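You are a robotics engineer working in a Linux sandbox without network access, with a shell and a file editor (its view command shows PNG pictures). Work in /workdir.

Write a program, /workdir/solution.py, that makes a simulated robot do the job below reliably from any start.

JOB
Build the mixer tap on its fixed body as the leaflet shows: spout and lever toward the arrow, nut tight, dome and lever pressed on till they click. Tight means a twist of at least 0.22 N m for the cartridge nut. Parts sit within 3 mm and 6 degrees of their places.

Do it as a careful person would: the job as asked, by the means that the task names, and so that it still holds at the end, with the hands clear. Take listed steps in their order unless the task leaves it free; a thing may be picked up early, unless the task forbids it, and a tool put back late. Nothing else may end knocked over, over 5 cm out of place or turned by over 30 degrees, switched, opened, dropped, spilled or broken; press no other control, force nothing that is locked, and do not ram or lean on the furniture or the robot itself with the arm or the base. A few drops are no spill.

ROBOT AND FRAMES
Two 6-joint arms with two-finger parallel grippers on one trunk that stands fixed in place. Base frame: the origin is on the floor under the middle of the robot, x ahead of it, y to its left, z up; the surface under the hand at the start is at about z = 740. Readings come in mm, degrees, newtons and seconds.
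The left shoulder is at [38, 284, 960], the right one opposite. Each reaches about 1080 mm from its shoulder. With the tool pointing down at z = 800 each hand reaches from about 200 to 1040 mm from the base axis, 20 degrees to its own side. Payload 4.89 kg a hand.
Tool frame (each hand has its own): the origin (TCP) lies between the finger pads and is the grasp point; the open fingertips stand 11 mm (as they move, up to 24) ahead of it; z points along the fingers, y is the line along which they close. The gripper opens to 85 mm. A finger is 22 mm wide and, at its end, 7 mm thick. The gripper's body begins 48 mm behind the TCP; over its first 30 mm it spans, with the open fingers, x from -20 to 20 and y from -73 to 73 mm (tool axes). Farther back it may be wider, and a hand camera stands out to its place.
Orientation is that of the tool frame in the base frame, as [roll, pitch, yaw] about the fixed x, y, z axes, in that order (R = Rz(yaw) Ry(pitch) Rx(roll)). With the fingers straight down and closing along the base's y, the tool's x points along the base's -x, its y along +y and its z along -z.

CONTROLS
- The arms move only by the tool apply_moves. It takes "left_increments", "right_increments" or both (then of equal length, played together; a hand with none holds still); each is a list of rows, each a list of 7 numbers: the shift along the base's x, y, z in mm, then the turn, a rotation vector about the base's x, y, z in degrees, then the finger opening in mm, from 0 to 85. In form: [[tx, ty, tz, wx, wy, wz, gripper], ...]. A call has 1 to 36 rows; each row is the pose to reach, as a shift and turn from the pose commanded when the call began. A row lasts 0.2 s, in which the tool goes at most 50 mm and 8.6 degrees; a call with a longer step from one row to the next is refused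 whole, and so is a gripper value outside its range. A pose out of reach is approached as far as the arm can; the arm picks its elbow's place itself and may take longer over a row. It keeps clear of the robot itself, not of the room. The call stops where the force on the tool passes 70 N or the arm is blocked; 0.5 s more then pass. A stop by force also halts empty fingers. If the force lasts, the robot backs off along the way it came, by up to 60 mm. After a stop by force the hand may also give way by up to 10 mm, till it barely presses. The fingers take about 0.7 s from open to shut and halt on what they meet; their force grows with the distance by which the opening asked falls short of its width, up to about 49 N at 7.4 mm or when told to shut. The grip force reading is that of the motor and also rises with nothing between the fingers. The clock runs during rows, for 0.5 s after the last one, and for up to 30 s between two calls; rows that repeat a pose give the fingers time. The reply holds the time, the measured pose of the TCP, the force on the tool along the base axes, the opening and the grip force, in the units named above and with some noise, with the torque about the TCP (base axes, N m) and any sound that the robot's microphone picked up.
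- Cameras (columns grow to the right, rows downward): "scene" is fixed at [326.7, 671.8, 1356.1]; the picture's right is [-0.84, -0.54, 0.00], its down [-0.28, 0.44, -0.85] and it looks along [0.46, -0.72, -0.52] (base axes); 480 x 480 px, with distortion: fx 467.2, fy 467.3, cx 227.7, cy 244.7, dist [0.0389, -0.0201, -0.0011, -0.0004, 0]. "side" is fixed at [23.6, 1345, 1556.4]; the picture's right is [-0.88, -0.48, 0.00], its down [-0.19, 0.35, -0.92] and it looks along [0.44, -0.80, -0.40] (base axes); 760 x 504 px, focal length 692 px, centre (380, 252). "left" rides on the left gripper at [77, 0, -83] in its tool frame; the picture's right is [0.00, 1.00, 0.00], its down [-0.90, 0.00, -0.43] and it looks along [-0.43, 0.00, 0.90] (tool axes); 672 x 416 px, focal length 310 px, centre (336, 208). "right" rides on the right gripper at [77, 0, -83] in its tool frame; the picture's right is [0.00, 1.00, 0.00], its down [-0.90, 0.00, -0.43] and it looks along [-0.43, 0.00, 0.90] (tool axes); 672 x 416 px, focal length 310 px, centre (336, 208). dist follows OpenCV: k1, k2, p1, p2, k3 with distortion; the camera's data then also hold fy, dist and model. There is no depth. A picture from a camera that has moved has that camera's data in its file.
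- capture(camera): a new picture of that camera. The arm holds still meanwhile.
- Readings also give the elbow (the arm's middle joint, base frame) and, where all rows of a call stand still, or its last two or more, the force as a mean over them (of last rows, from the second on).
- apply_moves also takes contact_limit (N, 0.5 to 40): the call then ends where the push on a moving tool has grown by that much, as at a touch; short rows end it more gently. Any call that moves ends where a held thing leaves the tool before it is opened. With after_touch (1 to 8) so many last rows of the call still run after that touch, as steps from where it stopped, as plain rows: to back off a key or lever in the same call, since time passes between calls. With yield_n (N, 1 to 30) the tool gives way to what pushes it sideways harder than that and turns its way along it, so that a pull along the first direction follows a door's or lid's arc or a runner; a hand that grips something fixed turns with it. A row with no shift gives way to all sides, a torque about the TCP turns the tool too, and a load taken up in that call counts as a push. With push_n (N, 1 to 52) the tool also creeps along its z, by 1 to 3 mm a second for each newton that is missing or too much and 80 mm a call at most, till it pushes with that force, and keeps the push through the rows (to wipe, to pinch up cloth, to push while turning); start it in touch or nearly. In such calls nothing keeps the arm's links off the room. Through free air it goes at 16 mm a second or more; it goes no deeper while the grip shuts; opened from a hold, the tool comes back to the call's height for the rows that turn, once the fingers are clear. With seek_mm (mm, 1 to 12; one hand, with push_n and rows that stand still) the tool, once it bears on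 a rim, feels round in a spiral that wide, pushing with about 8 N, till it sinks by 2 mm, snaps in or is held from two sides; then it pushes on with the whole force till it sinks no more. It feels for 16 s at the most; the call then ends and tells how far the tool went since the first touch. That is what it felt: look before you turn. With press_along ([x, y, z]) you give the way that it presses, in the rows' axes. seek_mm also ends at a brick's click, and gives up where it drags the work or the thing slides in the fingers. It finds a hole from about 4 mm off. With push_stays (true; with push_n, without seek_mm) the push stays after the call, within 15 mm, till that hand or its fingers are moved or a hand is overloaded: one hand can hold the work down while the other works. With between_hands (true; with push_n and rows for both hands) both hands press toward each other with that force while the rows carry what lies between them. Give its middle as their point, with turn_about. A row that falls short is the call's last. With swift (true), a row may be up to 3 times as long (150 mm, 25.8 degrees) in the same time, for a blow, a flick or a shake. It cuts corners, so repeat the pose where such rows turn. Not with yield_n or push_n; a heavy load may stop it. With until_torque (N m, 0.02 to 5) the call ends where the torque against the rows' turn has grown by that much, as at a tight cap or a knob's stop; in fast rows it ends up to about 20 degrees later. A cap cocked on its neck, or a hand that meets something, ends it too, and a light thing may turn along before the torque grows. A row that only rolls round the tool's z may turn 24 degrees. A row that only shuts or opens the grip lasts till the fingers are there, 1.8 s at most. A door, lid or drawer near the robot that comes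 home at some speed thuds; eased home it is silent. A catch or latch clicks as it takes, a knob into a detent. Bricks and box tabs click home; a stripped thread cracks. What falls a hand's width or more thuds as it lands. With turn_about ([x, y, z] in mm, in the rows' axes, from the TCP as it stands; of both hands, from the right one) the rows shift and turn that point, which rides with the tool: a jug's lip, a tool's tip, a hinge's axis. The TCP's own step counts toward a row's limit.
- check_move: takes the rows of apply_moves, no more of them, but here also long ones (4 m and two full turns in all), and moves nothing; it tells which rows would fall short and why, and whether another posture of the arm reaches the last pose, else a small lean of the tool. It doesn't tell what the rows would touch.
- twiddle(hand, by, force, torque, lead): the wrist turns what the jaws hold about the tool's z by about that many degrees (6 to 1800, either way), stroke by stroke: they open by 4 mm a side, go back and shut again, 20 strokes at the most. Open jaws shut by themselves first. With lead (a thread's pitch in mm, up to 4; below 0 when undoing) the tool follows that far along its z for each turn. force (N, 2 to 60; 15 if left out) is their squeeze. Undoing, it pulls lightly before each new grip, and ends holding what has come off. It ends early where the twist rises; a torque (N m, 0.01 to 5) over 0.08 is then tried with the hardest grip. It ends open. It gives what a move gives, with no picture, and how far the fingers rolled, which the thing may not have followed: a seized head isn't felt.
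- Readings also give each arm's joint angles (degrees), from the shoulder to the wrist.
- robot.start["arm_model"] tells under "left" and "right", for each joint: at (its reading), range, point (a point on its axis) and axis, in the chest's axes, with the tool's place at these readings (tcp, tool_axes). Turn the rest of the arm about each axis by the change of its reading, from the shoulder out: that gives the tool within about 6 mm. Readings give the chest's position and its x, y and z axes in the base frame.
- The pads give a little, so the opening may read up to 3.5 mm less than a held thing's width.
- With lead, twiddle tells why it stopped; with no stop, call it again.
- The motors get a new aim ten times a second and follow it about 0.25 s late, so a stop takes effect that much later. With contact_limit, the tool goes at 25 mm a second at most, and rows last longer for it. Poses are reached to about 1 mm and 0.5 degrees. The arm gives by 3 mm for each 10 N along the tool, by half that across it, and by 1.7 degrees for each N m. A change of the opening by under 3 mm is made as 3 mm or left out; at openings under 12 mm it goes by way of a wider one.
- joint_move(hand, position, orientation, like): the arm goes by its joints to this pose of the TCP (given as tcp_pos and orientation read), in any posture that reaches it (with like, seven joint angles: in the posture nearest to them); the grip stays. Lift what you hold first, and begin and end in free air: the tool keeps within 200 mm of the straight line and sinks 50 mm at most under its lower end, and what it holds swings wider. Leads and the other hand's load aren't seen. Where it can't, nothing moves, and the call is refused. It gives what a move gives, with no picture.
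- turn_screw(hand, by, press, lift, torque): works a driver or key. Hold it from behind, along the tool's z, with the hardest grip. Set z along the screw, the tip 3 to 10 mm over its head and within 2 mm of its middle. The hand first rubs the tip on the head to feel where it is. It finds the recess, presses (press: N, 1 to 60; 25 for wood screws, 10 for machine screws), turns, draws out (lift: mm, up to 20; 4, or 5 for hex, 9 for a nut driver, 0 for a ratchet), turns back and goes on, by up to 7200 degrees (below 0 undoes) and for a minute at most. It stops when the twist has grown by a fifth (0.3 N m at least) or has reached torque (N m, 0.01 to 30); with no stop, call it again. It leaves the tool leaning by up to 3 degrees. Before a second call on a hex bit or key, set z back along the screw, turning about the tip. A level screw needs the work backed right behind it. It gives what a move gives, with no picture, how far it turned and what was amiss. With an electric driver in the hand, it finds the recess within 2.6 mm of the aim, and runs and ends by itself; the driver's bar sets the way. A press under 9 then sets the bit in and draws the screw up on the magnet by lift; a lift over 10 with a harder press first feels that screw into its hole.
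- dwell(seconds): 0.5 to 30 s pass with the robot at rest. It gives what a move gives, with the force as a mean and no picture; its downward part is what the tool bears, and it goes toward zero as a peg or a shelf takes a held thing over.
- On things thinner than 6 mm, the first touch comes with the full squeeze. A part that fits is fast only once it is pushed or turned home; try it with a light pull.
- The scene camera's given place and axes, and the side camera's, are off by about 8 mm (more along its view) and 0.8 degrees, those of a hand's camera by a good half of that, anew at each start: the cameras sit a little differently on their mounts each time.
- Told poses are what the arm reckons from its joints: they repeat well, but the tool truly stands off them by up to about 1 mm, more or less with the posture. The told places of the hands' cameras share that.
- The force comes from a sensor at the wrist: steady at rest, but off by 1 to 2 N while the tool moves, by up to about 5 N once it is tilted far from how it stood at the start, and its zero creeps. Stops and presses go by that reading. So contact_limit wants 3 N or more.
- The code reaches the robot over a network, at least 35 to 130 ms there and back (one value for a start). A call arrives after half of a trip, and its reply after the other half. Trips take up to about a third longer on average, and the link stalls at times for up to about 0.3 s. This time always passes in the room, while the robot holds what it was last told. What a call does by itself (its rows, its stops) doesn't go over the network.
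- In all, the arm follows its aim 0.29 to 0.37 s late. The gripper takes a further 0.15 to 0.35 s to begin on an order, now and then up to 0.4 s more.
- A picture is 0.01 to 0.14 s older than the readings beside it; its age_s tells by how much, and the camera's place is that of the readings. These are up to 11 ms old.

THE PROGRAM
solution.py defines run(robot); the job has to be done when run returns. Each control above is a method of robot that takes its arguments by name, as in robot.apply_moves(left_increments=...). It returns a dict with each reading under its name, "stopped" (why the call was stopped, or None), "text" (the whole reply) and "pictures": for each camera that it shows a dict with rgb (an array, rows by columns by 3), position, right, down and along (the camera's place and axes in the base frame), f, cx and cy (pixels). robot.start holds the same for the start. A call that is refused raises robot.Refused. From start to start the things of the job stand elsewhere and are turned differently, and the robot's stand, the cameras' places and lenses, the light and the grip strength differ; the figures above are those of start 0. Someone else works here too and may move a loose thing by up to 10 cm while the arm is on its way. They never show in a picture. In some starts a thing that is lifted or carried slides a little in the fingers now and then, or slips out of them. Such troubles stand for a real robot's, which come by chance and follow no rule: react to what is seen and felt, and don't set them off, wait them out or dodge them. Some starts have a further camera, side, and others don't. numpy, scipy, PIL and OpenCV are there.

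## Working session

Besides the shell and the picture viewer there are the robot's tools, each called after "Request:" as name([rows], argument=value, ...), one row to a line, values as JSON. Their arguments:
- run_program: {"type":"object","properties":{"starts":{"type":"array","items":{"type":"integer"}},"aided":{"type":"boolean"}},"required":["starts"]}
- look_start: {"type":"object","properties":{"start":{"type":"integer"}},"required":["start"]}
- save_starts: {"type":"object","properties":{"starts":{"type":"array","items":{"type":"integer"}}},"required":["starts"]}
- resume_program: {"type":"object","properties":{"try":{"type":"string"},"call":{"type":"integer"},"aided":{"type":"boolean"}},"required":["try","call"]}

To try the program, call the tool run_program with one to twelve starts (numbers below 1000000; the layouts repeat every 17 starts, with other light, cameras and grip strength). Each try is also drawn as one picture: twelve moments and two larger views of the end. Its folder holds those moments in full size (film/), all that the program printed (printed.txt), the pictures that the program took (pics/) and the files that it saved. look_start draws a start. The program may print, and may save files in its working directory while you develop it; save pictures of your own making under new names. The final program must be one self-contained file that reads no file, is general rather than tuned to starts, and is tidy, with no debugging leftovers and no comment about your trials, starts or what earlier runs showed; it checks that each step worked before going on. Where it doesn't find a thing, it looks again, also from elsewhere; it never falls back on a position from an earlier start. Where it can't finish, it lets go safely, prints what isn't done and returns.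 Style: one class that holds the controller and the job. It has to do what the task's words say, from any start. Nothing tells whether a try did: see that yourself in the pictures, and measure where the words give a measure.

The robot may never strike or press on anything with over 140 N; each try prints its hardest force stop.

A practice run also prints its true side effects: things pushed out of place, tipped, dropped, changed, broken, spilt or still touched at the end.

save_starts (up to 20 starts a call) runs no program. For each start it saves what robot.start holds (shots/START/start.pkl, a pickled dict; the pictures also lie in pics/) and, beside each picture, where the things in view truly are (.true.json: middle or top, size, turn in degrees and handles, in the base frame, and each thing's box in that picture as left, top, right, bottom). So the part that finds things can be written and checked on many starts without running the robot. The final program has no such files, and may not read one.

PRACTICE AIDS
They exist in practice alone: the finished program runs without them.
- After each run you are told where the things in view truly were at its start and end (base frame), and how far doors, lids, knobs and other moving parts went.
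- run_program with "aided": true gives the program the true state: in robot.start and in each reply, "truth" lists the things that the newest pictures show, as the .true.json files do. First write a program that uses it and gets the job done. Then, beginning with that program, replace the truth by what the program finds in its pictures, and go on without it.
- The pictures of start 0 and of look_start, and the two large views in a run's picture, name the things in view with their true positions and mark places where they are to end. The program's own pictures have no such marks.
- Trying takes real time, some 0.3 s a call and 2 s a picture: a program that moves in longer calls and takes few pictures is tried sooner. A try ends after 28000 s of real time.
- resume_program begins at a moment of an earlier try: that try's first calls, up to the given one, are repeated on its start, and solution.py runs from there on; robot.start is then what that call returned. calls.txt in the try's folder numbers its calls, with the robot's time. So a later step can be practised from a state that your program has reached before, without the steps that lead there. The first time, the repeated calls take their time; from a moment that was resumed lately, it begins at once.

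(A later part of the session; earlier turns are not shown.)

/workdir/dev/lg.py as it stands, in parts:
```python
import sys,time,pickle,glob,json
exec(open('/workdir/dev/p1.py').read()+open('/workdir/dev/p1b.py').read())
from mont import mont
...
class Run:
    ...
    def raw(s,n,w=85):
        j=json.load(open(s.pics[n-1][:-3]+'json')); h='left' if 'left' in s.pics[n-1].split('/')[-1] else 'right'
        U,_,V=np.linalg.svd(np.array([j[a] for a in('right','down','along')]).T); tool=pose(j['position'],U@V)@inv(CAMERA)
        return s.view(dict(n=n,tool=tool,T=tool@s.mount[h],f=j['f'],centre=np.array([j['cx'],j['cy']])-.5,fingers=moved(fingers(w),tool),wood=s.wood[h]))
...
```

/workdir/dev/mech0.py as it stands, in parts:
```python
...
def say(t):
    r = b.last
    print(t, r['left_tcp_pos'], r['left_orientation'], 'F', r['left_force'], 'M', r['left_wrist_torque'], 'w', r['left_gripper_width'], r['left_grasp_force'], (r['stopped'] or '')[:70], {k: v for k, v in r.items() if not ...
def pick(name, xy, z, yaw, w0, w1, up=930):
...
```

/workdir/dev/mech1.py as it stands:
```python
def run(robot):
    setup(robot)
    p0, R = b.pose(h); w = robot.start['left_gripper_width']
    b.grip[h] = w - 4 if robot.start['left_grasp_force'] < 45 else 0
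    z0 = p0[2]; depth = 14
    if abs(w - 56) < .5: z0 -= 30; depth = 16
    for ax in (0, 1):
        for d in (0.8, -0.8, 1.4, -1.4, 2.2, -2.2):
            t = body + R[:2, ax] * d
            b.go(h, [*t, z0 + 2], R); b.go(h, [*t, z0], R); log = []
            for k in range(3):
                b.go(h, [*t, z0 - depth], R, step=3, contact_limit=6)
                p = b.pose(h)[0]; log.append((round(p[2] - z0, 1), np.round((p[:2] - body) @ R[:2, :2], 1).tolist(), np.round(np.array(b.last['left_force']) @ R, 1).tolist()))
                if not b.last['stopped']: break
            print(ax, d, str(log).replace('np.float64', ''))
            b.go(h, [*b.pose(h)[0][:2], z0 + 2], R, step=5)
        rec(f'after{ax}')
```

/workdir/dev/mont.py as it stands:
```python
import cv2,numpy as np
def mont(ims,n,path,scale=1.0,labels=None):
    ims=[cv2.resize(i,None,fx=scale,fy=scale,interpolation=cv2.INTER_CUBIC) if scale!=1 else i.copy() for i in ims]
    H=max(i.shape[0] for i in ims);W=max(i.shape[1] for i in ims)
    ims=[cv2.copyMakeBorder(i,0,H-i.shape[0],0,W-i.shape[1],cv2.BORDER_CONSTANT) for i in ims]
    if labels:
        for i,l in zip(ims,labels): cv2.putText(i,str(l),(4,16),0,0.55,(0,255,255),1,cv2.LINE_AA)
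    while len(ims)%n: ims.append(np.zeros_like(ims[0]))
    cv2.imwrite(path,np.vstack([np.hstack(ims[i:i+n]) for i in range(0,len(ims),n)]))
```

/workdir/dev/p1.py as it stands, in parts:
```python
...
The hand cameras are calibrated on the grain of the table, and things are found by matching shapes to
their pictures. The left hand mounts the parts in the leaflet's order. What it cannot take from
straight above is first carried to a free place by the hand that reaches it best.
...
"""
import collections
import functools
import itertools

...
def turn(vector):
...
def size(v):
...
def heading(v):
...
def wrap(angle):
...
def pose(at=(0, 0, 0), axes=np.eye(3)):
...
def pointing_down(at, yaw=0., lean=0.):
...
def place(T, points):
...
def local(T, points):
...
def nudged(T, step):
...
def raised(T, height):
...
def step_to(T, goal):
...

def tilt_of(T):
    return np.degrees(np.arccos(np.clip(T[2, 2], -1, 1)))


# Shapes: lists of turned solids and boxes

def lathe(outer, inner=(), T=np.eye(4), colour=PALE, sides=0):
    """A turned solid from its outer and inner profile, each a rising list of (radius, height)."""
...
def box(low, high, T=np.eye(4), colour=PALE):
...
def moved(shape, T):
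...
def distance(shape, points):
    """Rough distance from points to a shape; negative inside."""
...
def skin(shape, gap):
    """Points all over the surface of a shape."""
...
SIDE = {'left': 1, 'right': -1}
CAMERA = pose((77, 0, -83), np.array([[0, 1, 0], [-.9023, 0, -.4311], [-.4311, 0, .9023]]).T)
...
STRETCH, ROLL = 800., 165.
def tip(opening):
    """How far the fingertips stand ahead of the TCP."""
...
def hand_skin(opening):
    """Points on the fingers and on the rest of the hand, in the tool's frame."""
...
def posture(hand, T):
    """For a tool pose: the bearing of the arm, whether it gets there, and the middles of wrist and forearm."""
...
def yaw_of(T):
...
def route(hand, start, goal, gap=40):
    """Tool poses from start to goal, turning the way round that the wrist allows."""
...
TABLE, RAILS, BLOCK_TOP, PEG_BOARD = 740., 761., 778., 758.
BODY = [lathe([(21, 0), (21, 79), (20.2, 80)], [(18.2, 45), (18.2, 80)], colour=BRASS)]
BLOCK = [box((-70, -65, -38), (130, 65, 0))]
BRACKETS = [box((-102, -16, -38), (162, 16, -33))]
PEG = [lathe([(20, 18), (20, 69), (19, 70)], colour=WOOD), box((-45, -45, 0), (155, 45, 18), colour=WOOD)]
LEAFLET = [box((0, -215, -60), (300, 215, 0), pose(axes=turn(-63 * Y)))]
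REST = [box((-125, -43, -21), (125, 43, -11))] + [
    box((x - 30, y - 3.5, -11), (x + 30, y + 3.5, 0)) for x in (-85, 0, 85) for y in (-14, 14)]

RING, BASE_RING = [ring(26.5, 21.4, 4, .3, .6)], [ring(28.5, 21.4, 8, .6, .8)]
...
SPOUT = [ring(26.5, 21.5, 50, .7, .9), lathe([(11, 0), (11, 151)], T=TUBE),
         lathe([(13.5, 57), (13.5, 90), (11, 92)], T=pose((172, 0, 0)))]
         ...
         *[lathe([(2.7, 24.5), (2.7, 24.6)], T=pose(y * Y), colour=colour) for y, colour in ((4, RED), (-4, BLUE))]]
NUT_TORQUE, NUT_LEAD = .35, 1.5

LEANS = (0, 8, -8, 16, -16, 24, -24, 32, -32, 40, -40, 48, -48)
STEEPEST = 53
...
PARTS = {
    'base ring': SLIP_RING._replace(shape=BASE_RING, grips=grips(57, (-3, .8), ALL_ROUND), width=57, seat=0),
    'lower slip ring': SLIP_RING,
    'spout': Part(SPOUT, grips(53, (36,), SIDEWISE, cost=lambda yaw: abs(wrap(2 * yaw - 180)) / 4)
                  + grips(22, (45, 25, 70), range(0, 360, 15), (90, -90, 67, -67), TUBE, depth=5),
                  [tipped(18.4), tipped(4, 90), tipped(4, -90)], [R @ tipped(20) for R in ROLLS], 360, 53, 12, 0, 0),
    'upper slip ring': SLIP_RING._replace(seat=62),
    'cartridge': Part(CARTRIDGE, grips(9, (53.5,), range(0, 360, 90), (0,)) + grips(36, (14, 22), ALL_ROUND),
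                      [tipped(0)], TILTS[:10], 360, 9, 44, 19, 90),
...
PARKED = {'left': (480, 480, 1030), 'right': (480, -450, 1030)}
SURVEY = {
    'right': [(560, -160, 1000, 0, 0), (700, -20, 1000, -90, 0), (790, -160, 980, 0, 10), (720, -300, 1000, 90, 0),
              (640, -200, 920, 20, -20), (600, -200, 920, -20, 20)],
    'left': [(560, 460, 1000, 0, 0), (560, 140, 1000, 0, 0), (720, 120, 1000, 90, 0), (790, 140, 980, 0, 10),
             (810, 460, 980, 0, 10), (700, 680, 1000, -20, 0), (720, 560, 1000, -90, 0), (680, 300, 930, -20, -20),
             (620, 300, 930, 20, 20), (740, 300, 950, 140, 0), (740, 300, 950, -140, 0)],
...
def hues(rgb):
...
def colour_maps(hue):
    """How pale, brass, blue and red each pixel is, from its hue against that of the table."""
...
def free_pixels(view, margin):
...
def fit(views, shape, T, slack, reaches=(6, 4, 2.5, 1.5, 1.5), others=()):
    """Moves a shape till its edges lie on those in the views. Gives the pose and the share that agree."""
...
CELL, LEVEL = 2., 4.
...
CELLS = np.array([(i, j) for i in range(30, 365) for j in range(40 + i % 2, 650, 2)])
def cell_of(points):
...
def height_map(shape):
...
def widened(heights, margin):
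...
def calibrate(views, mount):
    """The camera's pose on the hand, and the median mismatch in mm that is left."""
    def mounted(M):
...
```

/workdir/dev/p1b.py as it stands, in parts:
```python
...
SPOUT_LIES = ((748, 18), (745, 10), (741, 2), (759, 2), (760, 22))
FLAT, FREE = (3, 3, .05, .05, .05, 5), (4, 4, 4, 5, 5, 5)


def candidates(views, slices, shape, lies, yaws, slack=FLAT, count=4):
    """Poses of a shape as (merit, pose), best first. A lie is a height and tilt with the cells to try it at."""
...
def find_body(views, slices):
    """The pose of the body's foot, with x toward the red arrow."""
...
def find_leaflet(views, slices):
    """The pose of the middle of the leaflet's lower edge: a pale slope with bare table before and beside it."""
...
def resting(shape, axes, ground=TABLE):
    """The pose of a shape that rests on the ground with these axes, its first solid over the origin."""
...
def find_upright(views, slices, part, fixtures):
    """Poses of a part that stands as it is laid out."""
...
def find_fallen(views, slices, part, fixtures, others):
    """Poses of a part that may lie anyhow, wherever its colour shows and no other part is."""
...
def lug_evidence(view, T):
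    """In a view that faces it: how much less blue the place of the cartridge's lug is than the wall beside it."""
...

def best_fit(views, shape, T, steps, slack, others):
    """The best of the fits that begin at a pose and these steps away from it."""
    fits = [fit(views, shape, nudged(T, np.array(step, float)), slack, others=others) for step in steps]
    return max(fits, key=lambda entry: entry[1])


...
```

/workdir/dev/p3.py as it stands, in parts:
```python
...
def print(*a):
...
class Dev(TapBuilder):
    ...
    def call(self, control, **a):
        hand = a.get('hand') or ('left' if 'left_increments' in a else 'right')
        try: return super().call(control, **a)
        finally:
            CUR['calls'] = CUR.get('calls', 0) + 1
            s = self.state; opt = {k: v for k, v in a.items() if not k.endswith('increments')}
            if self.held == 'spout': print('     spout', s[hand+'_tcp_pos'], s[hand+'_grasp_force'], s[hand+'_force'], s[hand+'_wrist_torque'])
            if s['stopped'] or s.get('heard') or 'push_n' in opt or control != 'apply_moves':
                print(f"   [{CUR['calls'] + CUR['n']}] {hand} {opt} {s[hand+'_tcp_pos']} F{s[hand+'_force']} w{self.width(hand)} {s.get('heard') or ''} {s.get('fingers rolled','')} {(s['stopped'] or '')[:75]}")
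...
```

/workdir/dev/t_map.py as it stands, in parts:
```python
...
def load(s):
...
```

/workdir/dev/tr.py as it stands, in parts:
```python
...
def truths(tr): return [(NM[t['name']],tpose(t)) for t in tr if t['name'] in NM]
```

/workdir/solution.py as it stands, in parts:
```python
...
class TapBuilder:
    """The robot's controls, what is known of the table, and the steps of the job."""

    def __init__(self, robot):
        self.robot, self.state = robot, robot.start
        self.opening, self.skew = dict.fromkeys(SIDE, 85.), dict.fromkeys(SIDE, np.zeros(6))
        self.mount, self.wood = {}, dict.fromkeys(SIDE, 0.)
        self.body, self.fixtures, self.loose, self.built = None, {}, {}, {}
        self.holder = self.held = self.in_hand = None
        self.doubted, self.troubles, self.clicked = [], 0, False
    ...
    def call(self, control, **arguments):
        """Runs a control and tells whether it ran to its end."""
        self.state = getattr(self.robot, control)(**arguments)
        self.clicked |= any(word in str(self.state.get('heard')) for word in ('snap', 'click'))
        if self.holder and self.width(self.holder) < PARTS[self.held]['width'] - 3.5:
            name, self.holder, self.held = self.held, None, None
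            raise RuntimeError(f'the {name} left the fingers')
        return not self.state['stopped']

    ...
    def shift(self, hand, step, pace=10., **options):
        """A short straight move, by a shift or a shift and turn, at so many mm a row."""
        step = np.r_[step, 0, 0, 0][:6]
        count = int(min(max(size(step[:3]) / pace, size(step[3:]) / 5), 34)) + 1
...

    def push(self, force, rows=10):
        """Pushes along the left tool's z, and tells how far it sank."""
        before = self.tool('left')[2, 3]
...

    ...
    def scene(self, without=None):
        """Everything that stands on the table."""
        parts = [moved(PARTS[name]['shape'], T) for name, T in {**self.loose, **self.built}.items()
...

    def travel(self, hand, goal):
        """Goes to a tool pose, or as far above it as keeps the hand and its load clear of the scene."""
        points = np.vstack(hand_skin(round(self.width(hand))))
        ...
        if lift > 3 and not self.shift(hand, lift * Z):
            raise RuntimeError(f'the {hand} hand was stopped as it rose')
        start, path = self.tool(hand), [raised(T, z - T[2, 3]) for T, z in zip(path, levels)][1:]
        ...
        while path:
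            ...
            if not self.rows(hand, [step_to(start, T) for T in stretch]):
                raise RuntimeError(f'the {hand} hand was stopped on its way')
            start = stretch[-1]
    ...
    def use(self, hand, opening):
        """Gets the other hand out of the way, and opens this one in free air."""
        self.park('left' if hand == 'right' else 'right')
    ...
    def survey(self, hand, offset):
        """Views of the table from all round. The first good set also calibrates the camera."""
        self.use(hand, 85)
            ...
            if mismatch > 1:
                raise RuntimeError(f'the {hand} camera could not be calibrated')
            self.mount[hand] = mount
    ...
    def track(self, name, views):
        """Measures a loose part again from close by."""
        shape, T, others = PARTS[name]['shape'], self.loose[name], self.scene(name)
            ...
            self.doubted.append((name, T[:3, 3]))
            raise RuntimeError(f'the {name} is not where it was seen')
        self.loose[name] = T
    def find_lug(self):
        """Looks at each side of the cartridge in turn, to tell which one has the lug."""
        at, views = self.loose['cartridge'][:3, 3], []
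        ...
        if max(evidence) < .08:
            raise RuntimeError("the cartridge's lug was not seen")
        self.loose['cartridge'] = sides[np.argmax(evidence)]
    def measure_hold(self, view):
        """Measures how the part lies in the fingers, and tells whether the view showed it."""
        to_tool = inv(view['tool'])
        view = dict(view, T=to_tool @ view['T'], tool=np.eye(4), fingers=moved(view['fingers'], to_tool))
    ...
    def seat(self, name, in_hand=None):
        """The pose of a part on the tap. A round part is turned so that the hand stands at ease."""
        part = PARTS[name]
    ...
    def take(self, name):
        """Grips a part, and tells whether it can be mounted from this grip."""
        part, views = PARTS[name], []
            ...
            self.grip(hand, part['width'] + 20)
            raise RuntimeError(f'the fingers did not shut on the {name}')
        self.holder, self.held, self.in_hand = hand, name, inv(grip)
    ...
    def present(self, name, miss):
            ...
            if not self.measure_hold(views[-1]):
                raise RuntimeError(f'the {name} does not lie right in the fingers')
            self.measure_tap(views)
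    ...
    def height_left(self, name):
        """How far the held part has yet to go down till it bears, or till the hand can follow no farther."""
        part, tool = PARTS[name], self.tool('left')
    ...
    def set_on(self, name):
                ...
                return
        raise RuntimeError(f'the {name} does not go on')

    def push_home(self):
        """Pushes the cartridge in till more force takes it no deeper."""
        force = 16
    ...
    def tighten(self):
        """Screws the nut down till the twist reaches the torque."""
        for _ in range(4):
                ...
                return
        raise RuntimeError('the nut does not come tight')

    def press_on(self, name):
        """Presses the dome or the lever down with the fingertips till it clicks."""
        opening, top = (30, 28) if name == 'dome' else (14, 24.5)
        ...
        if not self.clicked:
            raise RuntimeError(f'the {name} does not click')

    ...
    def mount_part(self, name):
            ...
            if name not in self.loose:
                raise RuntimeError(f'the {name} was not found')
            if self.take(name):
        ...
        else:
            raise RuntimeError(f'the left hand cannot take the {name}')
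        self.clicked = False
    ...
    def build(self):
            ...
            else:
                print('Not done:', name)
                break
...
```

```bash
cd /workdir/dev && python - <<'E'
s=open('p1.py').read()
s=s.replace('''def tilt_of(T):
    return np.degrees(np.arccos(np.clip(T[2, 2], -1, 1)))
''','''def tilt_of(T):
    return np.degrees(np.arccos(np.clip(T[2, 2], -1, 1)))


def lean_of(T):
    return 180 - tilt_of(T)
''')
s=s.replace('''REST = [box((-125, -43, -21), (125, 43, -11))] + [
    box((x - 30, y - 3.5, -11), (x + 30, y + 3.5, 0)) for x in (-85, 0, 85) for y in (-14, 14)]
''','''REST = [box((-125, -43, -21), (125, 43, -11))] + [box((-115, y - 3.5, -11), (115, y + 3.5, 0)) for y in (-14, 14)]
''')
s=s.replace('''NUT_TORQUE, NUT_LEAD = .35, 1.5
''','''NUT_TORQUE, NUT_LEAD = .35, 1.5
PRESSED = {'dome': (30, 28), 'lever': (14, 24.5)}  # the opening to press with, and the height of the part's top
''')
open('p1.py','w').write(s)
s=open('p1b.py').read()
s=s[:s.index('def best_fit')]+'''def assign(offers, fixtures, body, least):
    """A place for each part from offers (merit, name, pose): the best that is taken up by nothing else."""
    places, taken = {}, moved(BODY, body)
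    for merit, name, T in sorted(offers, key=lambda offer: -offer[0]):
        shape = moved(PARTS[name].shape, T)
        if (merit > least and name not in places and min(size((solid['T'] - T)[:2, 3]) for solid in taken) > 30
                and (distance(fixtures, skin(shape, 6)) < -4).mean() < .05):
            places[name], taken = T, taken + shape
    return places


def best_fit(views, shape, T, steps, slack, others, reaches=(6, 4, 2.5, 1.5, 1.5)):
    """The best of the fits that begin at these steps away from a pose."""
    fits = [fit(views, shape, nudged(T, np.array(step, float)), slack, reaches, others) for step in steps]
    return max(fits, key=lambda entry: entry[1])


# Planning

Plan = collections.namedtuple('Plan', 'cost hand width tool direct')
BACK = pose(-35 * Z)


def gap_under(points, heights):
    return (points[:, 2] - heights[cell_of(points)]).min()


def landing(lies, width, grip):
    """The best of a part's lies in which the hand can set it down from this grip, as (cost, lie)."""
    points = np.vstack(hand_skin(round(width) + 16))
    found = [(300 * (rank > 0) + lean_of(lie @ grip), lie) for rank, lie in enumerate(lies)
             if lean_of(lie @ grip) < STEEPEST and place(lie @ grip, points)[:, 2].min() > TABLE]
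    return min(found, key=lambda entry: entry[0], default=(np.inf, None))


def roomiest(plans, scene, part=()):
    """The cheapest plan that is in reach and leaves the hand room in the scene and round the part to take."""
    around = height_map(scene)
    maps = {margin: widened(around, margin) for margin in (2, 6, 10, 50)}
    ranked = [(plan.cost + extra, margin, plan) for plan in plans for margin, extra in ((10, 0), (6, 15), (2, 60))]
    for _, margin, plan in sorted(ranked, key=lambda entry: entry[0]):
        _, reached, arm = posture(plan.hand, plan.tool)
        if not (reached and posture(plan.hand, raised(plan.tool, 90))[1] and gap_under(arm, maps[50]) > 58):
            continue
        shut = place(plan.tool, hand_skin(round(plan.width))[0])
        spread, body = (np.vstack([place(T, points) for T in (plan.tool, plan.tool @ BACK)])
                        for points in hand_skin(round(plan.width) + 20))
        if (gap_under(spread, maps[margin]) > -.5 and gap_under(body, maps[margin]) > 8
                and gap_under(shut, maps[max(margin - 4, 2)]) > (-.5 if part else -9)
                and distance(part, np.vstack([spread, body])).min() > 1):
            return plan
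    raise RuntimeError('no hand has room')
'''
s=s.replace('''FLAT, FREE = (3, 3, .05, .05, .05, 5), (4, 4, 4, 5, 5, 5)
''','''FLAT, FIRM, FREE = (3, 3, .05, .05, .05, 5), (2, 2, .3, .3, .3, 2), (4, 4, 4, 5, 5, 5)
SURE, LIKELY = .4, .15
''')
open('p1b.py','w').write(s)
E
cat > p2.py <<'E'


class TapBuilder:
    """The robot's controls, what is known of the table, and the steps of the job."""

    ATTEMPTS = 7

    def __init__(self, robot):
        self.robot, self.state = robot, robot.start
        self.opening, self.skew = dict.fromkeys(SIDE, 85.), dict.fromkeys(SIDE, np.zeros(6))
        self.mount, self.wood = {}, dict.fromkeys(SIDE, 0.)
        self.body, self.fixtures, self.loose, self.built, self.done = None, {}, {}, {}, []
        self.holder = self.held = self.held_width = self.in_hand = None
        self.doubted, self.troubles, self.fast = [], 0, False

    # Controls

    def call(self, control, **arguments):
        """Runs a control and tells whether it ran to its end."""
        self.state = getattr(self.robot, control)(**arguments)
        self.fast |= any(word in str(self.state.get('heard')) for word in ('snap', 'click'))
        if self.holder and self.width(self.holder) < self.held_width - 3.5:
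            name, self.holder, self.held = self.held, None, None
            raise RuntimeError(f'the {name} left the fingers')
        return not self.state['stopped']

    def rows(self, hand, steps, **options):
        rows = [[*map(float, step), float(self.opening[hand])] for step in steps]
        return self.call('apply_moves', **{hand + '_increments': rows}, **options)

    def tool(self, hand):
        axes = Rotation.from_euler('xyz', self.state[hand + '_orientation'], degrees=True).as_matrix()
        return nudged(pose(self.state[hand + '_tcp_pos'], axes), self.skew[hand])

    def width(self, hand):
        return self.state[hand + '_gripper_width']

    def force(self, hand):
        self.rows(hand, np.zeros((3, 6)))
        return np.array(self.state[hand + '_force'])

    def grip(self, hand, opening):
        if abs(opening - self.opening[hand]) > 1:
            self.opening[hand] = np.clip(opening, 0, 85)
            self.rows(hand, np.zeros((3, 6)))

    def release(self):
        hand, self.holder, self.held = self.holder, None, None
        self.grip(hand, self.held_width + 16)

    def shift(self, hand, step, pace=10., **options):
        """A short straight move, by a shift or a shift and turn, at so many mm a row."""
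        step = np.r_[step, 0, 0, 0][:6]
        count = int(min(max(size(step[:3]) / pace, size(step[3:]) / 5), 34)) + 1
        return self.rows(hand, [step * min(k / count, 1) for k in range(1, count + 2)], **options)

    def push(self, force, rows=10):
        """Pushes along the left tool's z, and tells how far it sank."""
        before = self.tool('left')[2, 3]
        self.rows('left', np.zeros((rows, 6)), push_n=force)
        return before - self.tool('left')[2, 3]

    def look(self, hand):
        picture = self.robot.capture(camera=hand)['pictures'][hand]
        U, _, V = np.linalg.svd(np.array([picture[axis] for axis in ('right', 'down', 'along')]).T)
        tool = pose(picture['position'], U @ V) @ inv(CAMERA)
        self.skew[hand] = self.skew[hand] + step_to(self.tool(hand), tool)
        view = dict(tool=tool, f=picture['f'], centre=np.array([picture['cx'], picture['cy']]) - .5,
                    image=np.sqrt(picture['rgb'].astype(np.float32) / 255 + .02), hues=hues(picture['rgb']),
                    fingers=moved(fingers(self.width(hand)), tool))
        return self.developed(hand, view)

    def developed(self, hand, view, margin=5):
        view = dict(view, T=view['tool'] @ self.mount.get(hand, CAMERA))
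        return dict(view, colours=colour_maps(view['hues'] - self.wood[hand]), free=free_pixels(view, margin))

    # Moving about

    def scene(self, without=None):
        """Everything that stands on the table."""
        parts = [moved(PARTS[name].shape, T) for name, T in [*self.loose.items(), *self.built.items()]
                 if name not in (without, self.held)]
        return sum([*self.fixtures.values(), *parts], [])

    def travel(self, hand, goal):
        """Goes to a tool pose, or as far above it as keeps the hand and its load clear of the scene."""
        points = np.vstack(hand_skin(round(self.width(hand))))
        if self.holder == hand:
            points = np.vstack([points, place(self.in_hand, skin(PARTS[self.held].shape, 3))])
        heights = np.maximum(widened(height_map(self.scene()), 14), 780 if self.holder else 815)
        wide = widened(heights, 40)
        path = route(hand, self.tool(hand), goal, 25)
        need = np.array([T[2, 3] + max(0, 12 - gap_under(place(T, points), heights),
                                       60 - gap_under(posture(hand, T)[2], wide)) for T in path])
        apart = np.abs(np.arange(len(path)) - np.arange(len(path))[:, None])
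        levels = (need - 20 * np.maximum(apart - 1, 0)).max(1)
        lift = levels[0] - path[0][2, 3]
        if lift > 3 and not self.shift(hand, lift * Z):
            raise RuntimeError(f'the {hand} hand was stopped as it rose')
        start, path = self.tool(hand), [raised(T, z - T[2, 3]) for T, z in zip(path, levels)][1:]
        path += [raised(path[-1], z - levels[-1]) for z in np.linspace(levels[-1], need[-1], 3)]
        while path:
            stretch, path = path[:20], path[20:]
            if not self.rows(hand, [step_to(start, T) for T in stretch]):
                raise RuntimeError(f'the {hand} hand was stopped on its way')
            start = stretch[-1]

    def creep(self, hand, goal):
        """Goes gently and straight to a tool pose nearby."""
        step = step_to(self.tool(hand), goal)
        if size(step[:2]) > 40 or size(step[3:]) > 20:
            raise RuntimeError(f'the {hand} hand did not get to its place')
        if size(step[:3]) > .8 or size(step[3:]) > 1:
            self.shift(hand, step, 5, contact_limit=6)
        if size(step_to(self.tool(hand), goal)[:3]) > 3:
            raise RuntimeError(f'the {hand} hand met something')

    def back_off(self, hand):
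        self.shift(hand, step_to(self.tool(hand), self.tool(hand) @ BACK))

    def park(self, hand):
        if size(self.tool(hand)[:3, 3] - PARKED[hand]) > 20:
            self.travel(hand, pointing_down(PARKED[hand]))

    def use(self, hand, opening):
        """Gets the other hand out of the way, and opens this one in free air."""
        self.park('left' if hand == 'right' else 'right')
        if abs(opening - self.opening[hand]) > 1:
            self.travel(hand, self.tool(hand))
            self.grip(hand, opening)

    # Looking

    def survey(self, hand, offset):
        """Views of the table from all round. The first good set also calibrates the camera."""
        self.use(hand, 85)
        views = []
        for x, y, z, yaw, lean in SURVEY[hand]:
            self.travel(hand, pointing_down(offset + (x, y, z), yaw, lean))
            views.append(self.look(hand))
        if hand not in self.mount:
            mount, mismatch = calibrate([self.developed(hand, view, 24) for view in views], CAMERA)
            if mismatch > 1:
                raise RuntimeError(f'the {hand} camera could not be calibrated')
            self.mount[hand] = mount
            self.wood[hand] = np.median([view['hues'][10:240:4, 100:570:4] for view in views], (0, 1, 2))
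        return [self.developed(hand, view) for view in views]

    def map_table(self):
        """Finds the fixtures and the parts that are not done, each time from somewhat other places."""
        offset = turn(140 * self.troubles * Z) @ X * 25 * (self.troubles > 0)
        views = self.survey('right', offset) + self.survey('left', offset)
        slices = functools.cache(functools.partial(level_slice, views))
        if self.body is None:
            self.body = find_body(views, slices)
        peg = candidates(views, slices, PEG, [(pose(TABLE * Z), CELLS)], range(0, 360, 5))[0][1]
        self.fixtures.update(block=moved(BLOCK + BRACKETS, self.body), body=moved(BODY, self.body),
                             peg=moved(PEG, peg), leaflet=moved(LEAFLET, find_leaflet(views, slices)))
        self.find_parts(views, slices)
        rings = np.array([T[:3, 3] for name, T in self.loose.items() if 'ring' in name and abs(T[2, 3] - RAILS) < 1.5])
        if len(rings) > 1 and 'rest' not in self.fixtures:
            along = np.linalg.svd(rings - rings.mean(0))[2][0]
            self.fixtures['rest'] = moved(REST, pose(rings.mean(0), turn(heading(along) * Z)))

    def find_parts(self, views, slices):
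        """Looks for the parts as they are laid out, and for those that are missing or gave trouble in any lie.
        Of two like rings the later one is served first, since the earlier one may be on the tap."""
        def offers(name, found, share):
            return [(share * merit * .7 ** sum(other == name and size(at - T[:3, 3]) < 15 for other, at in self.doubted),
                     name, T) for merit, T in found]

        names, fixtures = [name for name in PARTS if name not in self.done][::-1], sum(self.fixtures.values(), [])
        offered = sum([offers(name, find_upright(views, slices, PARTS[name], fixtures), 1) for name in names], [])
        upright = assign(offered, fixtures, self.body, SURE)
        for name in names:
            if name not in upright or self.troubles and name == names[-1]:
                others = sum([moved(PARTS[other].shape, T) for other, T in upright.items() if other != name], [])
                offered += offers(name, find_fallen(views, slices, PARTS[name], fixtures, others), .85)
        self.loose = assign(offered, fixtures, self.body, LIKELY)
        for name in assign(offered, fixtures, self.body, SURE):
            self.built.pop(name, None)

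    def track(self, name, views, spins=(0,)):
        """Measures a loose part again from close by."""
        T = self.loose[name]
        T, quality = best_fit(views, PARTS[name].shape, T, [(0, 0, 0, *spin * T[:3, 2]) for spin in spins],
                              FIRM if name == 'spout' or tilt_of(T) > 1 else FLAT, self.scene(name), (9, 6, 4, 2.5, 1.5))
        if quality < .35:
            self.doubted.append((name, self.loose[name][:3, 3]))
            raise RuntimeError(f'the {name} is not where it was seen')
        self.loose[name] = T

    def find_lug(self):
        """Looks at each side of the cartridge in turn, to tell which one has the lug."""
        T, views = self.loose['cartridge'], []
        bearing = posture('left', pointing_down(T[:3, 3]))[0]
        self.use('left', PARTS['cartridge'].width + 20)
        for roll in sorted(wrap(heading(T[:3, 0]) - bearing + np.arange(4) * 90)):
            self.travel('left', pointing_down(T[:3, 3] + 105 * Z, bearing + np.clip(roll, -ROLL, ROLL)))
            views.append(self.look('left'))
        self.track('cartridge', views)
        sides = [self.loose['cartridge'] @ pose(axes=turn(yaw * Z)) for yaw in (0, 90, 180, 270)]
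        evidence = [lug_evidence(max(views, key=lambda view: local(T, view['T'][:3, 3])[0]), T) for T in sides]
        if max(evidence) < .08:
            raise RuntimeError("the cartridge's lug was not seen")
        self.loose['cartridge'] = sides[np.argmax(evidence)]

    def measure_hold(self, view):
        """Measures how the part lies in the fingers, and tells whether the view showed it.
        It is taken to have turned in them only if that fits clearly better."""
        to_tool = inv(view['tool'])
        views = [dict(view, T=to_tool @ view['T'], tool=np.eye(4), fingers=moved(view['fingers'], to_tool))]
        shape, others = PARTS[self.held].shape, moved(self.scene(), to_tool)
        spin = .02 if self.held == 'cartridge' else 3
        T, quality = fit(views, shape, self.in_hand, (2, 1, .3, .02, .02, spin), others=others)
        span = (0,) if quality > .45 else (-1, 0, 1)
        steps = [(4 * x, 0, 4 * z, 0, 12 * tilt, 0) for x, z, tilt in itertools.product(span, repeat=3)]
        slid, better = best_fit(views, shape, self.in_hand, steps, (2, 1, .3, .05, 3, spin), others)
        if better > quality + .08:
            T, quality = slid, better
        if quality > .3:
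            self.in_hand = T
        return quality > .3

    def measure_tap(self, views):
        """Measures where the tap's axis stands as the left hand sees it, past the part that it holds."""
        shapes = {name: moved(PARTS[name].shape, self.built[name]) for name in self.done}
        inner = sum([shapes.pop(name, []) for name in ('cartridge', 'nut', 'dome')], [])
        views = [dict(view, fingers=view['fingers'] + moved(PARTS[self.held].shape, view['tool'] @ self.in_hand))
                 for view in views]
        T, quality = fit(views, BODY + moved(inner, inv(self.body)), self.body, (3, 3, .02, .01, .01, .01),
                         (4, 2.5, 1.5, 1.5), sum(shapes.values(), []))
        if quality > .25 and size(T[:3, 3] - self.body[:3, 3]) < 4:
            self.built = {name: T @ inv(self.body) @ seat for name, seat in self.built.items()}
            self.body = T

    def find_on_tap(self, name, lifts=(0,), spins=(0,)):
        """Looks at the tap, and gives the pose of a part on its axis and how well that fits."""
        yaw = 20 * (self.troubles + 1 - (self.troubles + 1) // 3 * 3 - 1)
        self.use('left', 85)
        self.travel('left', pointing_down(self.body[:3, 3] + turn(yaw * Z) @ (-45, 0, 130), yaw))
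        steps = [(0, 0, lift, 0, 0, spin) for lift in lifts for spin in spins]
        slack = (.02, .02, .02 if name == 'spout' else 9, .02, .02, 9)
        return best_fit([self.look('left')], PARTS[name].shape, self.built[name], steps, slack, self.scene(name))

    # Taking and putting down

    def seat(self, name, in_hand=None):
        """The pose of a part on the tap. A round part is turned so that the hand stands at ease."""
        part = PARTS[name]
        if part.aim is not None:
            return self.body @ pose(part.seat * Z, turn(part.aim * Z))
        return pose(self.body[:3, 3] + part.seat * Z, turn(-yaw_of(inv(in_hand)) * Z))

    def plan_grip(self, name):
        """The best way to take a part: one from which it can be mounted directly, or else be set down well."""
        part, T, plans = PARTS[name], self.loose[name], []
        lies = [resting(part.shape, axes) for axes in part.lies]
        for cost, width, grip in part.grips:
            tool = T @ grip
            if lean_of(tool) > STEEPEST:
                continue
            cost += lean_of(tool) + abs(wrap(yaw_of(tool) - 50 * self.troubles)) / 40
            if (width == part.width and lean_of(grip) < 1 and lean_of(tool) < 28
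                    and posture('left', self.seat(name, inv(grip)) @ grip)[1]):
                plans.append(Plan(cost, 'left', width, tool, True))
            cost += 70 + landing(lies, width, grip)[0]
            plans += [Plan(cost, hand, width, tool, False) for hand in SIDE if cost < np.inf]
        return roomiest(plans, self.scene(name), moved(part.shape, T))

    def hover(self, name):
        plan = self.plan_grip(name)
        self.use(plan.hand, plan.width + 20)
        self.travel(plan.hand, plan.tool @ BACK)
        return plan

    def take(self, name):
        """Grips a part, and tells whether it can be mounted from this grip."""
        spins = range(-30, 46, 15) if name in ('cartridge', 'nut') else (0,)
        self.track(name, [self.look(self.hover(name).hand)], spins)
        if name == 'cartridge' and self.plan_grip(name).direct:
            self.find_lug()
        _, hand, width, tool, direct = self.hover(name)
        grip = inv(self.loose[name]) @ tool
        self.creep(hand, tool @ BACK)
        self.creep(hand, tool)
        self.track(name, [self.look(hand)])
        self.creep(hand, self.loose[name] @ grip)
        if 'ring' in name:
            self.reach_under(hand, name, width)
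        self.grip(hand, width - (6 if 'ring' in name else 10))
        if abs(self.width(hand) - width) > 2:
            self.doubted.append((name, self.loose[name][:3, 3]))
            self.grip(hand, width + 20)
            raise RuntimeError(f'the fingers did not shut on the {name}')
        self.holder, self.held, self.held_width, self.in_hand = hand, name, self.width(hand), inv(grip)
        self.in_hand[[0, 2], 3] = local(self.tool(hand), self.loose.pop(name)[:3, 3])[[0, 2]]
        self.built.pop(name, None)
        return direct

    def reach_under(self, hand, name, width):
        """Takes the fingertips below a ring's foot, or down onto what it lies on, so that they cannot ride up it."""
        depth = place(self.tool(hand), hand_skin(width)[0])[:, 2].min() - self.loose[name][2, 3] + 3
        if depth > 1.5:
            self.grip(hand, width + 8)
            self.shift(hand, -depth * Z, 1, contact_limit=4)

    def put_down(self):
        """Sets the held part on a free place of the table in reach of the left hand, upright if the grip allows."""
        hand, name, part = self.holder, self.held, PARTS[self.held]
        self.travel(hand, self.tool(hand))
        self.measure_hold(self.look(hand))
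        now, grip = self.tool(hand) @ self.in_hand, inv(self.in_hand)
        lie = landing([resting(part.shape, axes) for axes in part.lies], self.held_width, grip)[1]
        lie = resting(part.shape, now[:3, :3]) if lie is None else lie
        room = distance_transform_edt(height_map(self.scene() + moved(SPOUT, self.seat('spout'))) <= TABLE) * CELL
        points, plans = skin(part.shape, 12), []
        for x, y, yaw in itertools.product(range(460, 721, 20), range(-180, 421, 20), range(0, 360, 30)):
            T = pose((x, y, 0), turn(yaw * Z)) @ lie
            spots, step = place(T, points), step_to(now, T)
            free = min(room[cell_of(spots)].min(), 75)
            if free > 25 and np.hypot(x - 60, y - 420) < 860 and spots[:, 0].min() > 420:
                plans.append(Plan(size(step[:3]) / 20 + size(step[3:]) / 10 - free, hand, self.held_width, T @ grip, False))
        tool = roomiest(plans, self.scene()).tool
        self.travel(hand, tool)
        self.touch_down(hand, tool)
        self.loose[name] = tool @ self.in_hand
        self.built.pop(name, None)
        self.release()
        self.back_off(hand)

    def touch_down(self, hand, tool):
        """Goes down from above a tool pose till it meets something at about that height."""
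        if self.shift(hand, step_to(self.tool(hand), raised(tool, 8)), 5, contact_limit=5):
            self.shift(hand, -12 * Z, 1.5, contact_limit=4)

    def fetch(self, name):
        """Gets a part into the left hand, in a grip from which it can be mounted."""
        if name not in self.loose:
            raise RuntimeError(f'the {name} was not found')
        try:
            self.plan_grip(name)
        except RuntimeError:
            if 'spout' not in self.done:
                raise
            self.swing(-np.copysign(50, local(self.seat('spout'), self.loose[name][:3, 3])[1]))
        for _ in range(4):
            if self.take(name):
                return
            self.put_down()
        raise RuntimeError(f'the left hand cannot take the {name}')

    # Mounting

    def present(self, name, miss):
        """Holds the part over the tap and in line with it, but for a small miss along the tool's x."""
        def goal():
            return raised(self.seat(name, self.in_hand), 94 - PARTS[name].seat) @ inv(self.in_hand) @ pose(miss * X)

        views = []
        for aside in ((-40, 40, 0), (0, 0, 0)):
            self.travel('left', goal() @ pose(aside))
            views.append(self.look('left'))
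            if not self.measure_hold(views[-1]) or lean_of(self.in_hand) > 5:
                raise RuntimeError(f'the {name} does not lie right in the fingers')
            self.measure_tap(views)
        self.shift('left', step_to(self.tool('left'), goal()) * (1, 1, 0, 1, 1, 1))

    def foot(self):
        """The height of the held part's foot over that of the body."""
        return (self.tool('left') @ self.in_hand)[2, 3] - self.body[2, 3]

    def way_left(self):
        """How far the held part has yet to go down till it bears, or till the hand can follow no farther."""
        part, height = PARTS[self.held], self.tool('left')[2, 3] - self.body[2, 3]
        return min(self.foot() - part.seat - part.proud, height - tip(part.width) - part.seat - 1.5, height - 42)

    def lower(self):
        """Lowers the part, slowly till it is past the body's rim and giving way to what guides it.
        Tells whether it got there."""
        unloaded = self.force('left')
        for _ in range(10):
            if self.way_left() < 1:
                break
            depth, pace = (self.foot() - 74, 1.5) if self.foot() > 75 else (np.inf, 4)
            if self.shift('left', -min(depth, self.way_left()) * Z, pace, contact_limit=5) or self.way_left() < 1:
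                continue
            before = self.way_left()
            self.shift('left', -3 * Z, 1)
            force = self.force('left') - unloaded
            if size(force[:2]) > 2.5:
                self.shift('left', .15 * force * (1, 1, 0))
            elif before - self.way_left() < .7:
                break
        seen = self.measure_hold(self.look('left'))
        T = self.tool('left') @ self.in_hand
        return seen and self.way_left() < 3 and size(T[:2, 3] - self.body[:2, 3]) < 4.5 and tilt_of(T) < 8

    def put_on(self, name):
        """Takes a part from the table and sets it on the tap."""
        self.fetch(name)
        self.built[name], self.fast = self.seat(name, self.in_hand), False
        for miss in (0, 1.2, -1.2):
            self.present(name, miss)
            if self.lower():
                break
        else:
            raise RuntimeError(f'the {name} does not go on')
        self.built[name] = self.seat(name, self.in_hand)
        if name == 'cartridge':
            self.push_home()
        if name != 'nut':
            self.release()

    def push_home(self):
        """Pushes the cartridge in till more force takes it no deeper."""
        force, seat = 16, PARTS['cartridge'].seat
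        for _ in range(14):
            if self.push(force) < .5:
                if force > 50 or force > 25 and self.foot() < seat + 2:
                    break
                force = min(force + 9, 52)
        home = self.foot() < seat + 4
        self.shift('left', .3 * max(self.force('left')[2], 0) * Z)
        if not home:
            raise RuntimeError('the cartridge does not go home')

    def tighten(self):
        """Screws the nut down till the twist reaches the torque."""
        if not self.holder:
            self.loose['nut'] = self.find_on_tap('nut', (0, 5), (0, 15))[0]
            self.take('nut')
            self.built['nut'] = self.seat('nut', self.in_hand)
        self.push(6, 4)
        self.holder = self.held = None
        for _ in range(4):
            self.call('twiddle', hand='left', by=900, force=20, torque=NUT_TORQUE, lead=NUT_LEAD)
            self.opening['left'], self.fast = self.width('left'), 'torque' in str(self.state['stopped'])
            if self.fast:
                return
        raise RuntimeError('the nut does not come tight')

    def press_on(self, name):
        """Presses the dome or the lever down with the fingertips till it clicks."""
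        opening, top = PRESSED[name]
        self.use('left', opening)
        tool = pointing_down(self.built[name][:3, 3] + (top + tip(opening)) * Z, yaw_of(self.tool('left')))
        self.travel('left', tool)
        self.touch_down('left', tool)
        for force in (15, 24, 33, 42, 52, 52):
            self.push(force, 8)
            if self.fast:
                return
        raise RuntimeError(f'the {name} does not click')

    def spout_angle(self):
        return step_to(self.seat('spout'), self.built['spout'])[5]

    def swing(self, angle):
        """Turns the mounted spout by its outlet, to this angle from the arrow."""
        spouts = [self.seat('spout') @ pose(axes=turn(a * Z)) for a in np.linspace(self.spout_angle(), angle, 24)]
        tools = [T @ SPOUT[2]['T'] @ pointing_down((72 + tip(28)) * Z, 180) for T in spouts]
        self.use('left', 50)
        self.travel('left', tools[0])
        self.creep('left', tools[0])
        self.grip('left', 28)
        self.rows('left', [step_to(self.tool('left'), T) for T in tools], contact_limit=20)
        self.built['spout'] = spouts[np.argmin([size((T - self.tool('left'))[:3, 3]) for T in tools])]
        self.grip('left', 50)

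    def aim_spout(self):
        """Sees to it that the spout points toward the arrow."""
        for _ in range(4):
            T, quality = self.find_on_tap('spout', spins=(-3, 0, 3))
            if quality > .25:
                self.built['spout'] = T
            if abs(self.spout_angle()) < 1.5:
                return
            self.swing(0)
        raise RuntimeError('the spout does not stay toward the arrow')

    def lies_on_tap(self, name):
        """Whether a part that was last known over the tap has come to sit on it, ready to be made fast.
        If it stands proud or askew there, it counts as loose."""
        part = PARTS[name]
        lifts = (0,) if name == 'spout' else (0, 5, part.proud + 3)
        T, quality = self.find_on_tap(name, lifts, range(-60, 61, 6) if part.period == 360 else (0, 15))
        step = step_to(self.built[name], T)
        if quality < .38 and not self.fast:
            return False
        if not self.fast and (step[2] > (9 if name == 'nut' else 3.5) or name == 'lever' and abs(step[5]) > 4):
            self.loose[name] = T
            return False
        if name == 'spout':
            self.built[name] = T
        self.loose.pop(name, None)
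        return True

    # The job

    def mount_part(self, name):
        if name not in self.built or not self.lies_on_tap(name):
            self.put_on(name)
        if name == 'nut' and not self.fast:
            self.tighten()
        if name in PRESSED and not self.fast:
            self.press_on(name)
        T, quality = self.find_on_tap(name, (0,) if name == 'spout' else (0, 5))
        if quality < .25 or not -3 < T[2, 3] - self.built[name][2, 3] < 3.5:
            raise RuntimeError(f'the {name} is not seen in its seat')
        if 'spout' in self.built:
            self.aim_spout()

    def free_hands(self):
        """Sets down what is held, and draws leaning fingers back from what may be between them."""
        if self.holder:
            self.put_down()
        for hand in SIDE:
            if lean_of(self.tool(hand)) > 5:
                self.back_off(hand)

    def persist(self, name):
        """Mounts a part. After any trouble it frees the hands, looks over the table anew and tries again."""
        self.fast = False
        for attempt in range(self.ATTEMPTS):
            try:
                if attempt or not self.done:
                    self.free_hands()
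                    self.map_table()
                self.mount_part(name)
                return True
            except (RuntimeError, self.robot.Refused) as trouble:
                print(f'Trouble with the {name}: {trouble}.')
                self.troubles += 1
        return False

    def stand_clear(self):
        """Lets go, at worst on whatever is below the hand, and parks both hands."""
        with contextlib.suppress(RuntimeError, self.robot.Refused):
            self.free_hands()
        with contextlib.suppress(RuntimeError, self.robot.Refused):
            if self.holder:
                self.shift(self.holder, -200 * Z, contact_limit=5)
                self.release()
        for hand in SIDE:
            with contextlib.suppress(RuntimeError, self.robot.Refused):
                self.park(hand)

    def build(self):
        for name in PARTS:
            if not self.persist(name):
                break
            self.done.append(name)
        self.stand_clear()
        left = [name for name in PARTS if name not in self.done]
        print('Not done: ' + ', '.join(left) + '.' if left else 'The tap is built.')


def run(robot):
    TapBuilder(robot).build()
E
python - <<'E'
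s=open('/workdir/dev/p2.py').read()
s=s.replace("yaw = 20 * (self.troubles + 1 - (self.troubles + 1) // 3 * 3 - 1)","yaw = (0, 20, -20)[self.troubles % 3]")
open('/workdir/dev/p2.py','w').write(s)
s=open('/workdir/dev/p1.py').read()
s=s.replace("import collections\n","import collections\nimport contextlib\n")
open('/workdir/dev/p1.py','w').write(s)
E
cat t_plan.py
```

```text
import sys,time,pickle,glob
exec(open('p1.py').read()+open('p1b.py').read()+open('p2.py').read())
import data,tr
B=pickle.load(open('body.pkl','rb'))
class R: start=pickle.load(open('../shots/0/start.pkl','rb'))
for s in range(17):
    P=pickle.load(open(glob.glob(f'/workdir/runs/00[78]_start{34+s}/views.pkl')[0],'rb')); truth={}
    for p in P.values():
        for t in p['truth']: truth[t['name'],tuple(t['centre'])]=t
    truth=list(truth.values()); b=TapBuilder(R); b.body=pose((*B[s][:2],778),turn(90*Z))
    def tp(n,back,z,dy=90):
        t=[t for t in truth if n in t['name']][0]; Q=turn(Z*(t['yaw']+dy)); return pose((*(np.array(t['centre'])[:2]-back*Q[:2,0]),z),Q)
    b.fixtures=dict(block=moved(BLOCK+BRACKETS,b.body),body=moved(BODY,b.body),peg=moved(PEG,tp('peg',55,740)),leaflet=moved(LEAFLET,tp('leaflet',96.5,740)),rest=moved(REST,tp('rest',0,761,0)))
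    for n,T in tr.truths(truth):
        if n=='slip ring': n='lower slip ring' if 'lower slip ring' not in b.loose else 'upper slip ring'
        b.loose[n]=T
    o=[]; t0=time.time()
    for n in PARTS:
        try:
            h,tool,d=b.plan_grip(n); g=inv(b.loose[n])@tool
            o.append(f"{n[:3]} {'D' if d else h[0]} y{yaw_of(g):.0f} l{180-tilt_of(g):.0f} z{g[2,3]:.0f};")
        except RuntimeError as e: o.append(f'{n[:3]} FAIL;')
        b.built[n]=b.seat(n,DOWN and None if False else inv(pointing_down((0,0,0)))); del b.loose[n]
    print(s,*o,f'{time.time()-t0:.0f}s',flush=True)
```

```bash
cd /workdir/dev && cat > t_plan.py <<'E'
import sys,time,pickle,glob
exec(open('p1.py').read()+open('p1b.py').read()+open('p2.py').read())
import data,tr
B=pickle.load(open('body.pkl','rb'))
class R: start=pickle.load(open('../shots/0/start.pkl','rb'))
def setup(s):
    P=pickle.load(open(glob.glob(f'/workdir/runs/00[78]_start{34+s}/views.pkl')[0],'rb')); truth={}
    for p in P.values():
        for t in p['truth']: truth[t['name'],tuple(t['centre'])]=t
    truth=list(truth.values()); b=TapBuilder(R); b.body=pose((*B[s][:2],778),turn(90*Z))
    def tp(n,back,z,dy=90):
        t=[t for t in truth if n in t['name']][0]; Q=turn(Z*(t['yaw']+dy)); return pose((*(np.array(t['centre'])[:2]-back*Q[:2,0]),z),Q)
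    b.fixtures=dict(block=moved(BLOCK+BRACKETS,b.body),body=moved(BODY,b.body),peg=moved(PEG,tp('peg',55,740)),leaflet=moved(LEAFLET,tp('leaflet',96.5,740)),rest=moved(REST,tp('rest',0,761,0)))
    for n,T in tr.truths(truth):
        if n=='slip ring': n='lower slip ring' if 'lower slip ring' not in b.loose else 'upper slip ring'
        b.loose[n]=T
    return b
if __name__=='__main__':
  for s in range(17):
    b=setup(s); o=[]; t0=time.time()
    for n in PARTS:
        try:
            c,h,w,tool,d=b.plan_grip(n); g=inv(b.loose[n])@tool
            o.append(f"{n[:3]} {'D' if d else h[0]} c{c:.0f} w{w:.0f} y{yaw_of(g):.0f} l{lean_of(g):.0f};")
        except RuntimeError as e: o.append(f'{n[:3]} FAIL;')
        b.built[n]=b.seat(n,inv(pointing_down((0,0,0)))); del b.loose[n]
    print(s,*o,f'{time.time()-t0:.0f}s',flush=True)
E
python t_plan.py
```

```text
0 bas D c2 w57 y10 l0; low r c72 w53 y170 l0; spo D c9 w53 y-90 l0; upp r c72 w53 y-0 l0; car D c1 w9 y-90 l0; nut r c86 w49 y-165 l8; dom l c102 w56 y90 l16; lev D c1 w44 y-0 l0; 2s
1 bas D c1 w57 y170 l0; low D c2 w53 y180 l0; spo D c3 w53 y-90 l0; upp D c2 w53 y180 l0; car D c2 w9 y90 l0; nut D c0 w49 y165 l0; dom D c0 w56 y-30 l0; lev D c0 w44 y180 l0; 2s
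2 bas D c2 w57 y10 l0; low D c2 w53 y0 l0; spo D c22 w53 y-90 l0; upp D c2 w53 y0 l0; car r c70 w36 y180 l0; nut D c0 w49 y-105 l0; dom D c0 w56 y15 l0; lev D c2 w44 y-0 l0; 2s
3 bas D c2 w57 y10 l0; low D c2 w53 y0 l0; spo D c22 w53 y-90 l0; upp D c2 w53 y0 l0; car r c70 w36 y150 l0; nut D c0 w49 y135 l0; dom r c86 w56 y75 l8; lev D c0 w44 y180 l0; 2s
4 bas D c2 w57 y170 l0; low D c2 w53 y180 l0; spo D c10 w53 y100 l0; upp D c2 w53 y180 l0; car l c86 w36 y-160 l8; nut D c4 w49 y-75 l0; dom D c0 w56 y135 l0; lev D c2 w44 y180 l0; 2s
5 bas D c2 w57 y10 l0; low r c72 w53 y0 l0; spo D c6 w53 y90 l0; upp r c72 w53 y0 l0; car l c70 w36 y150 l0; nut r c70 w49 y-105 l0; dom l c86 w56 y-45 l8; lev D c0 w44 y180 l0; 3s
6 bas D c2 w57 y10 l0; low D c2 w53 y-0 l0; spo D c20 w53 y90 l0; upp r c72 w53 y-0 l0; car r c70 w9 y90 l0; nut r c70 w49 y-165 l0; dom r c70 w56 y-120 l0; lev l c88 w44 y180 l8; 2s
7 bas D c2 w57 y10 l0; low D c2 w53 y0 l0; spo D c21 w53 y-90 l0; upp r c72 w53 y0 l0; car D c1 w9 y-90 l0; nut D c0 w49 y-15 l0; dom r c70 w56 y30 l0; lev D c1 w44 y180 l0; 2s
8 bas D c1 w57 y10 l0; low D c2 w53 y-0 l0; spo D c19 w53 y-90 l0; upp D c2 w53 y-0 l0; car l c70 w36 y70 l0; nut r c70 w49 y15 l0; dom r c70 w56 y75 l0; lev D c2 w44 y0 l0; 2s
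9 bas D c2 w57 y10 l0; low D c2 w53 y-0 l0; spo D c22 w53 y-90 l0; upp D c2 w53 y-0 l0; car l c170 w36 y0 l40; nut r c70 w49 y45 l0; dom D c0 w56 y45 l0; lev D c9 w44 y-30 l0; 5s
10 bas D c2 w57 y170 l0; low D c2 w53 y180 l0; spo D c15 w53 y-90 l0; upp D c2 w53 y180 l0; car D c1 w9 y180 l0; nut D c0 w49 y-75 l0; dom r c70 w56 y-60 l0; lev D c0 w44 y180 l0; 3s
11 bas D c1 w57 y10 l0; low D c1 w53 y10 l0; spo D c20 w53 y-90 l0; upp r c71 w53 y10 l0; car D c0 w9 y90 l0; nut D c0 w49 y-165 l0; dom r c70 w56 y180 l0; lev D c1 w44 y180 l0; 2s
12 bas D c2 w57 y10 l0; low D c2 w53 y-0 l0; spo D c14 w53 y-90 l0; upp D c2 w53 y-0 l0; car r c70 w36 y150 l0; nut D c0 w49 y-105 l0; dom D c0 w56 y-60 l0; lev D c2 w44 y-0 l0; 2s
13 bas D c1 w57 y10 l0; low D c1 w53 y10 l0; spo D c5 w53 y-90 l0; upp D c2 w53 y0 l0; car D c1 w9 y-90 l0; nut D c4 w49 y165 l0; dom r c70 w56 y-90 l0; lev D c7 w44 y-20 l0; 3s
14 bas D c1 w57 y10 l0; low D c2 w53 y0 l0; spo D c4 w53 y-90 l0; upp r c72 w53 y0 l0; car l c102 w36 y-10 l16; nut l c87 w49 y165 l8; dom r c70 w56 y15 l0; lev l c124 w44 y-170 l24; 3s
15 bas D c1 w57 y170 l0; low D c1 w53 y170 l0; spo D c4 w53 y-90 l0; upp D c2 w53 y180 l0; car l c86 w36 y70 l8; nut r c70 w49 y-75 l0; dom r c119 w56 y60 l24; lev D c1 w44 y180 l0; 3s
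16 bas D c2 w57 y10 l0; low D c2 w53 y-0 l0; spo D c26 w53 y-90 l0; upp D c2 w53 y-0 l0; car D c1 w9 y-90 l0; nut D c0 w49 y-135 l0; dom r c70 w56 y15 l0; lev D c1 w44 y180 l0; 3s
```

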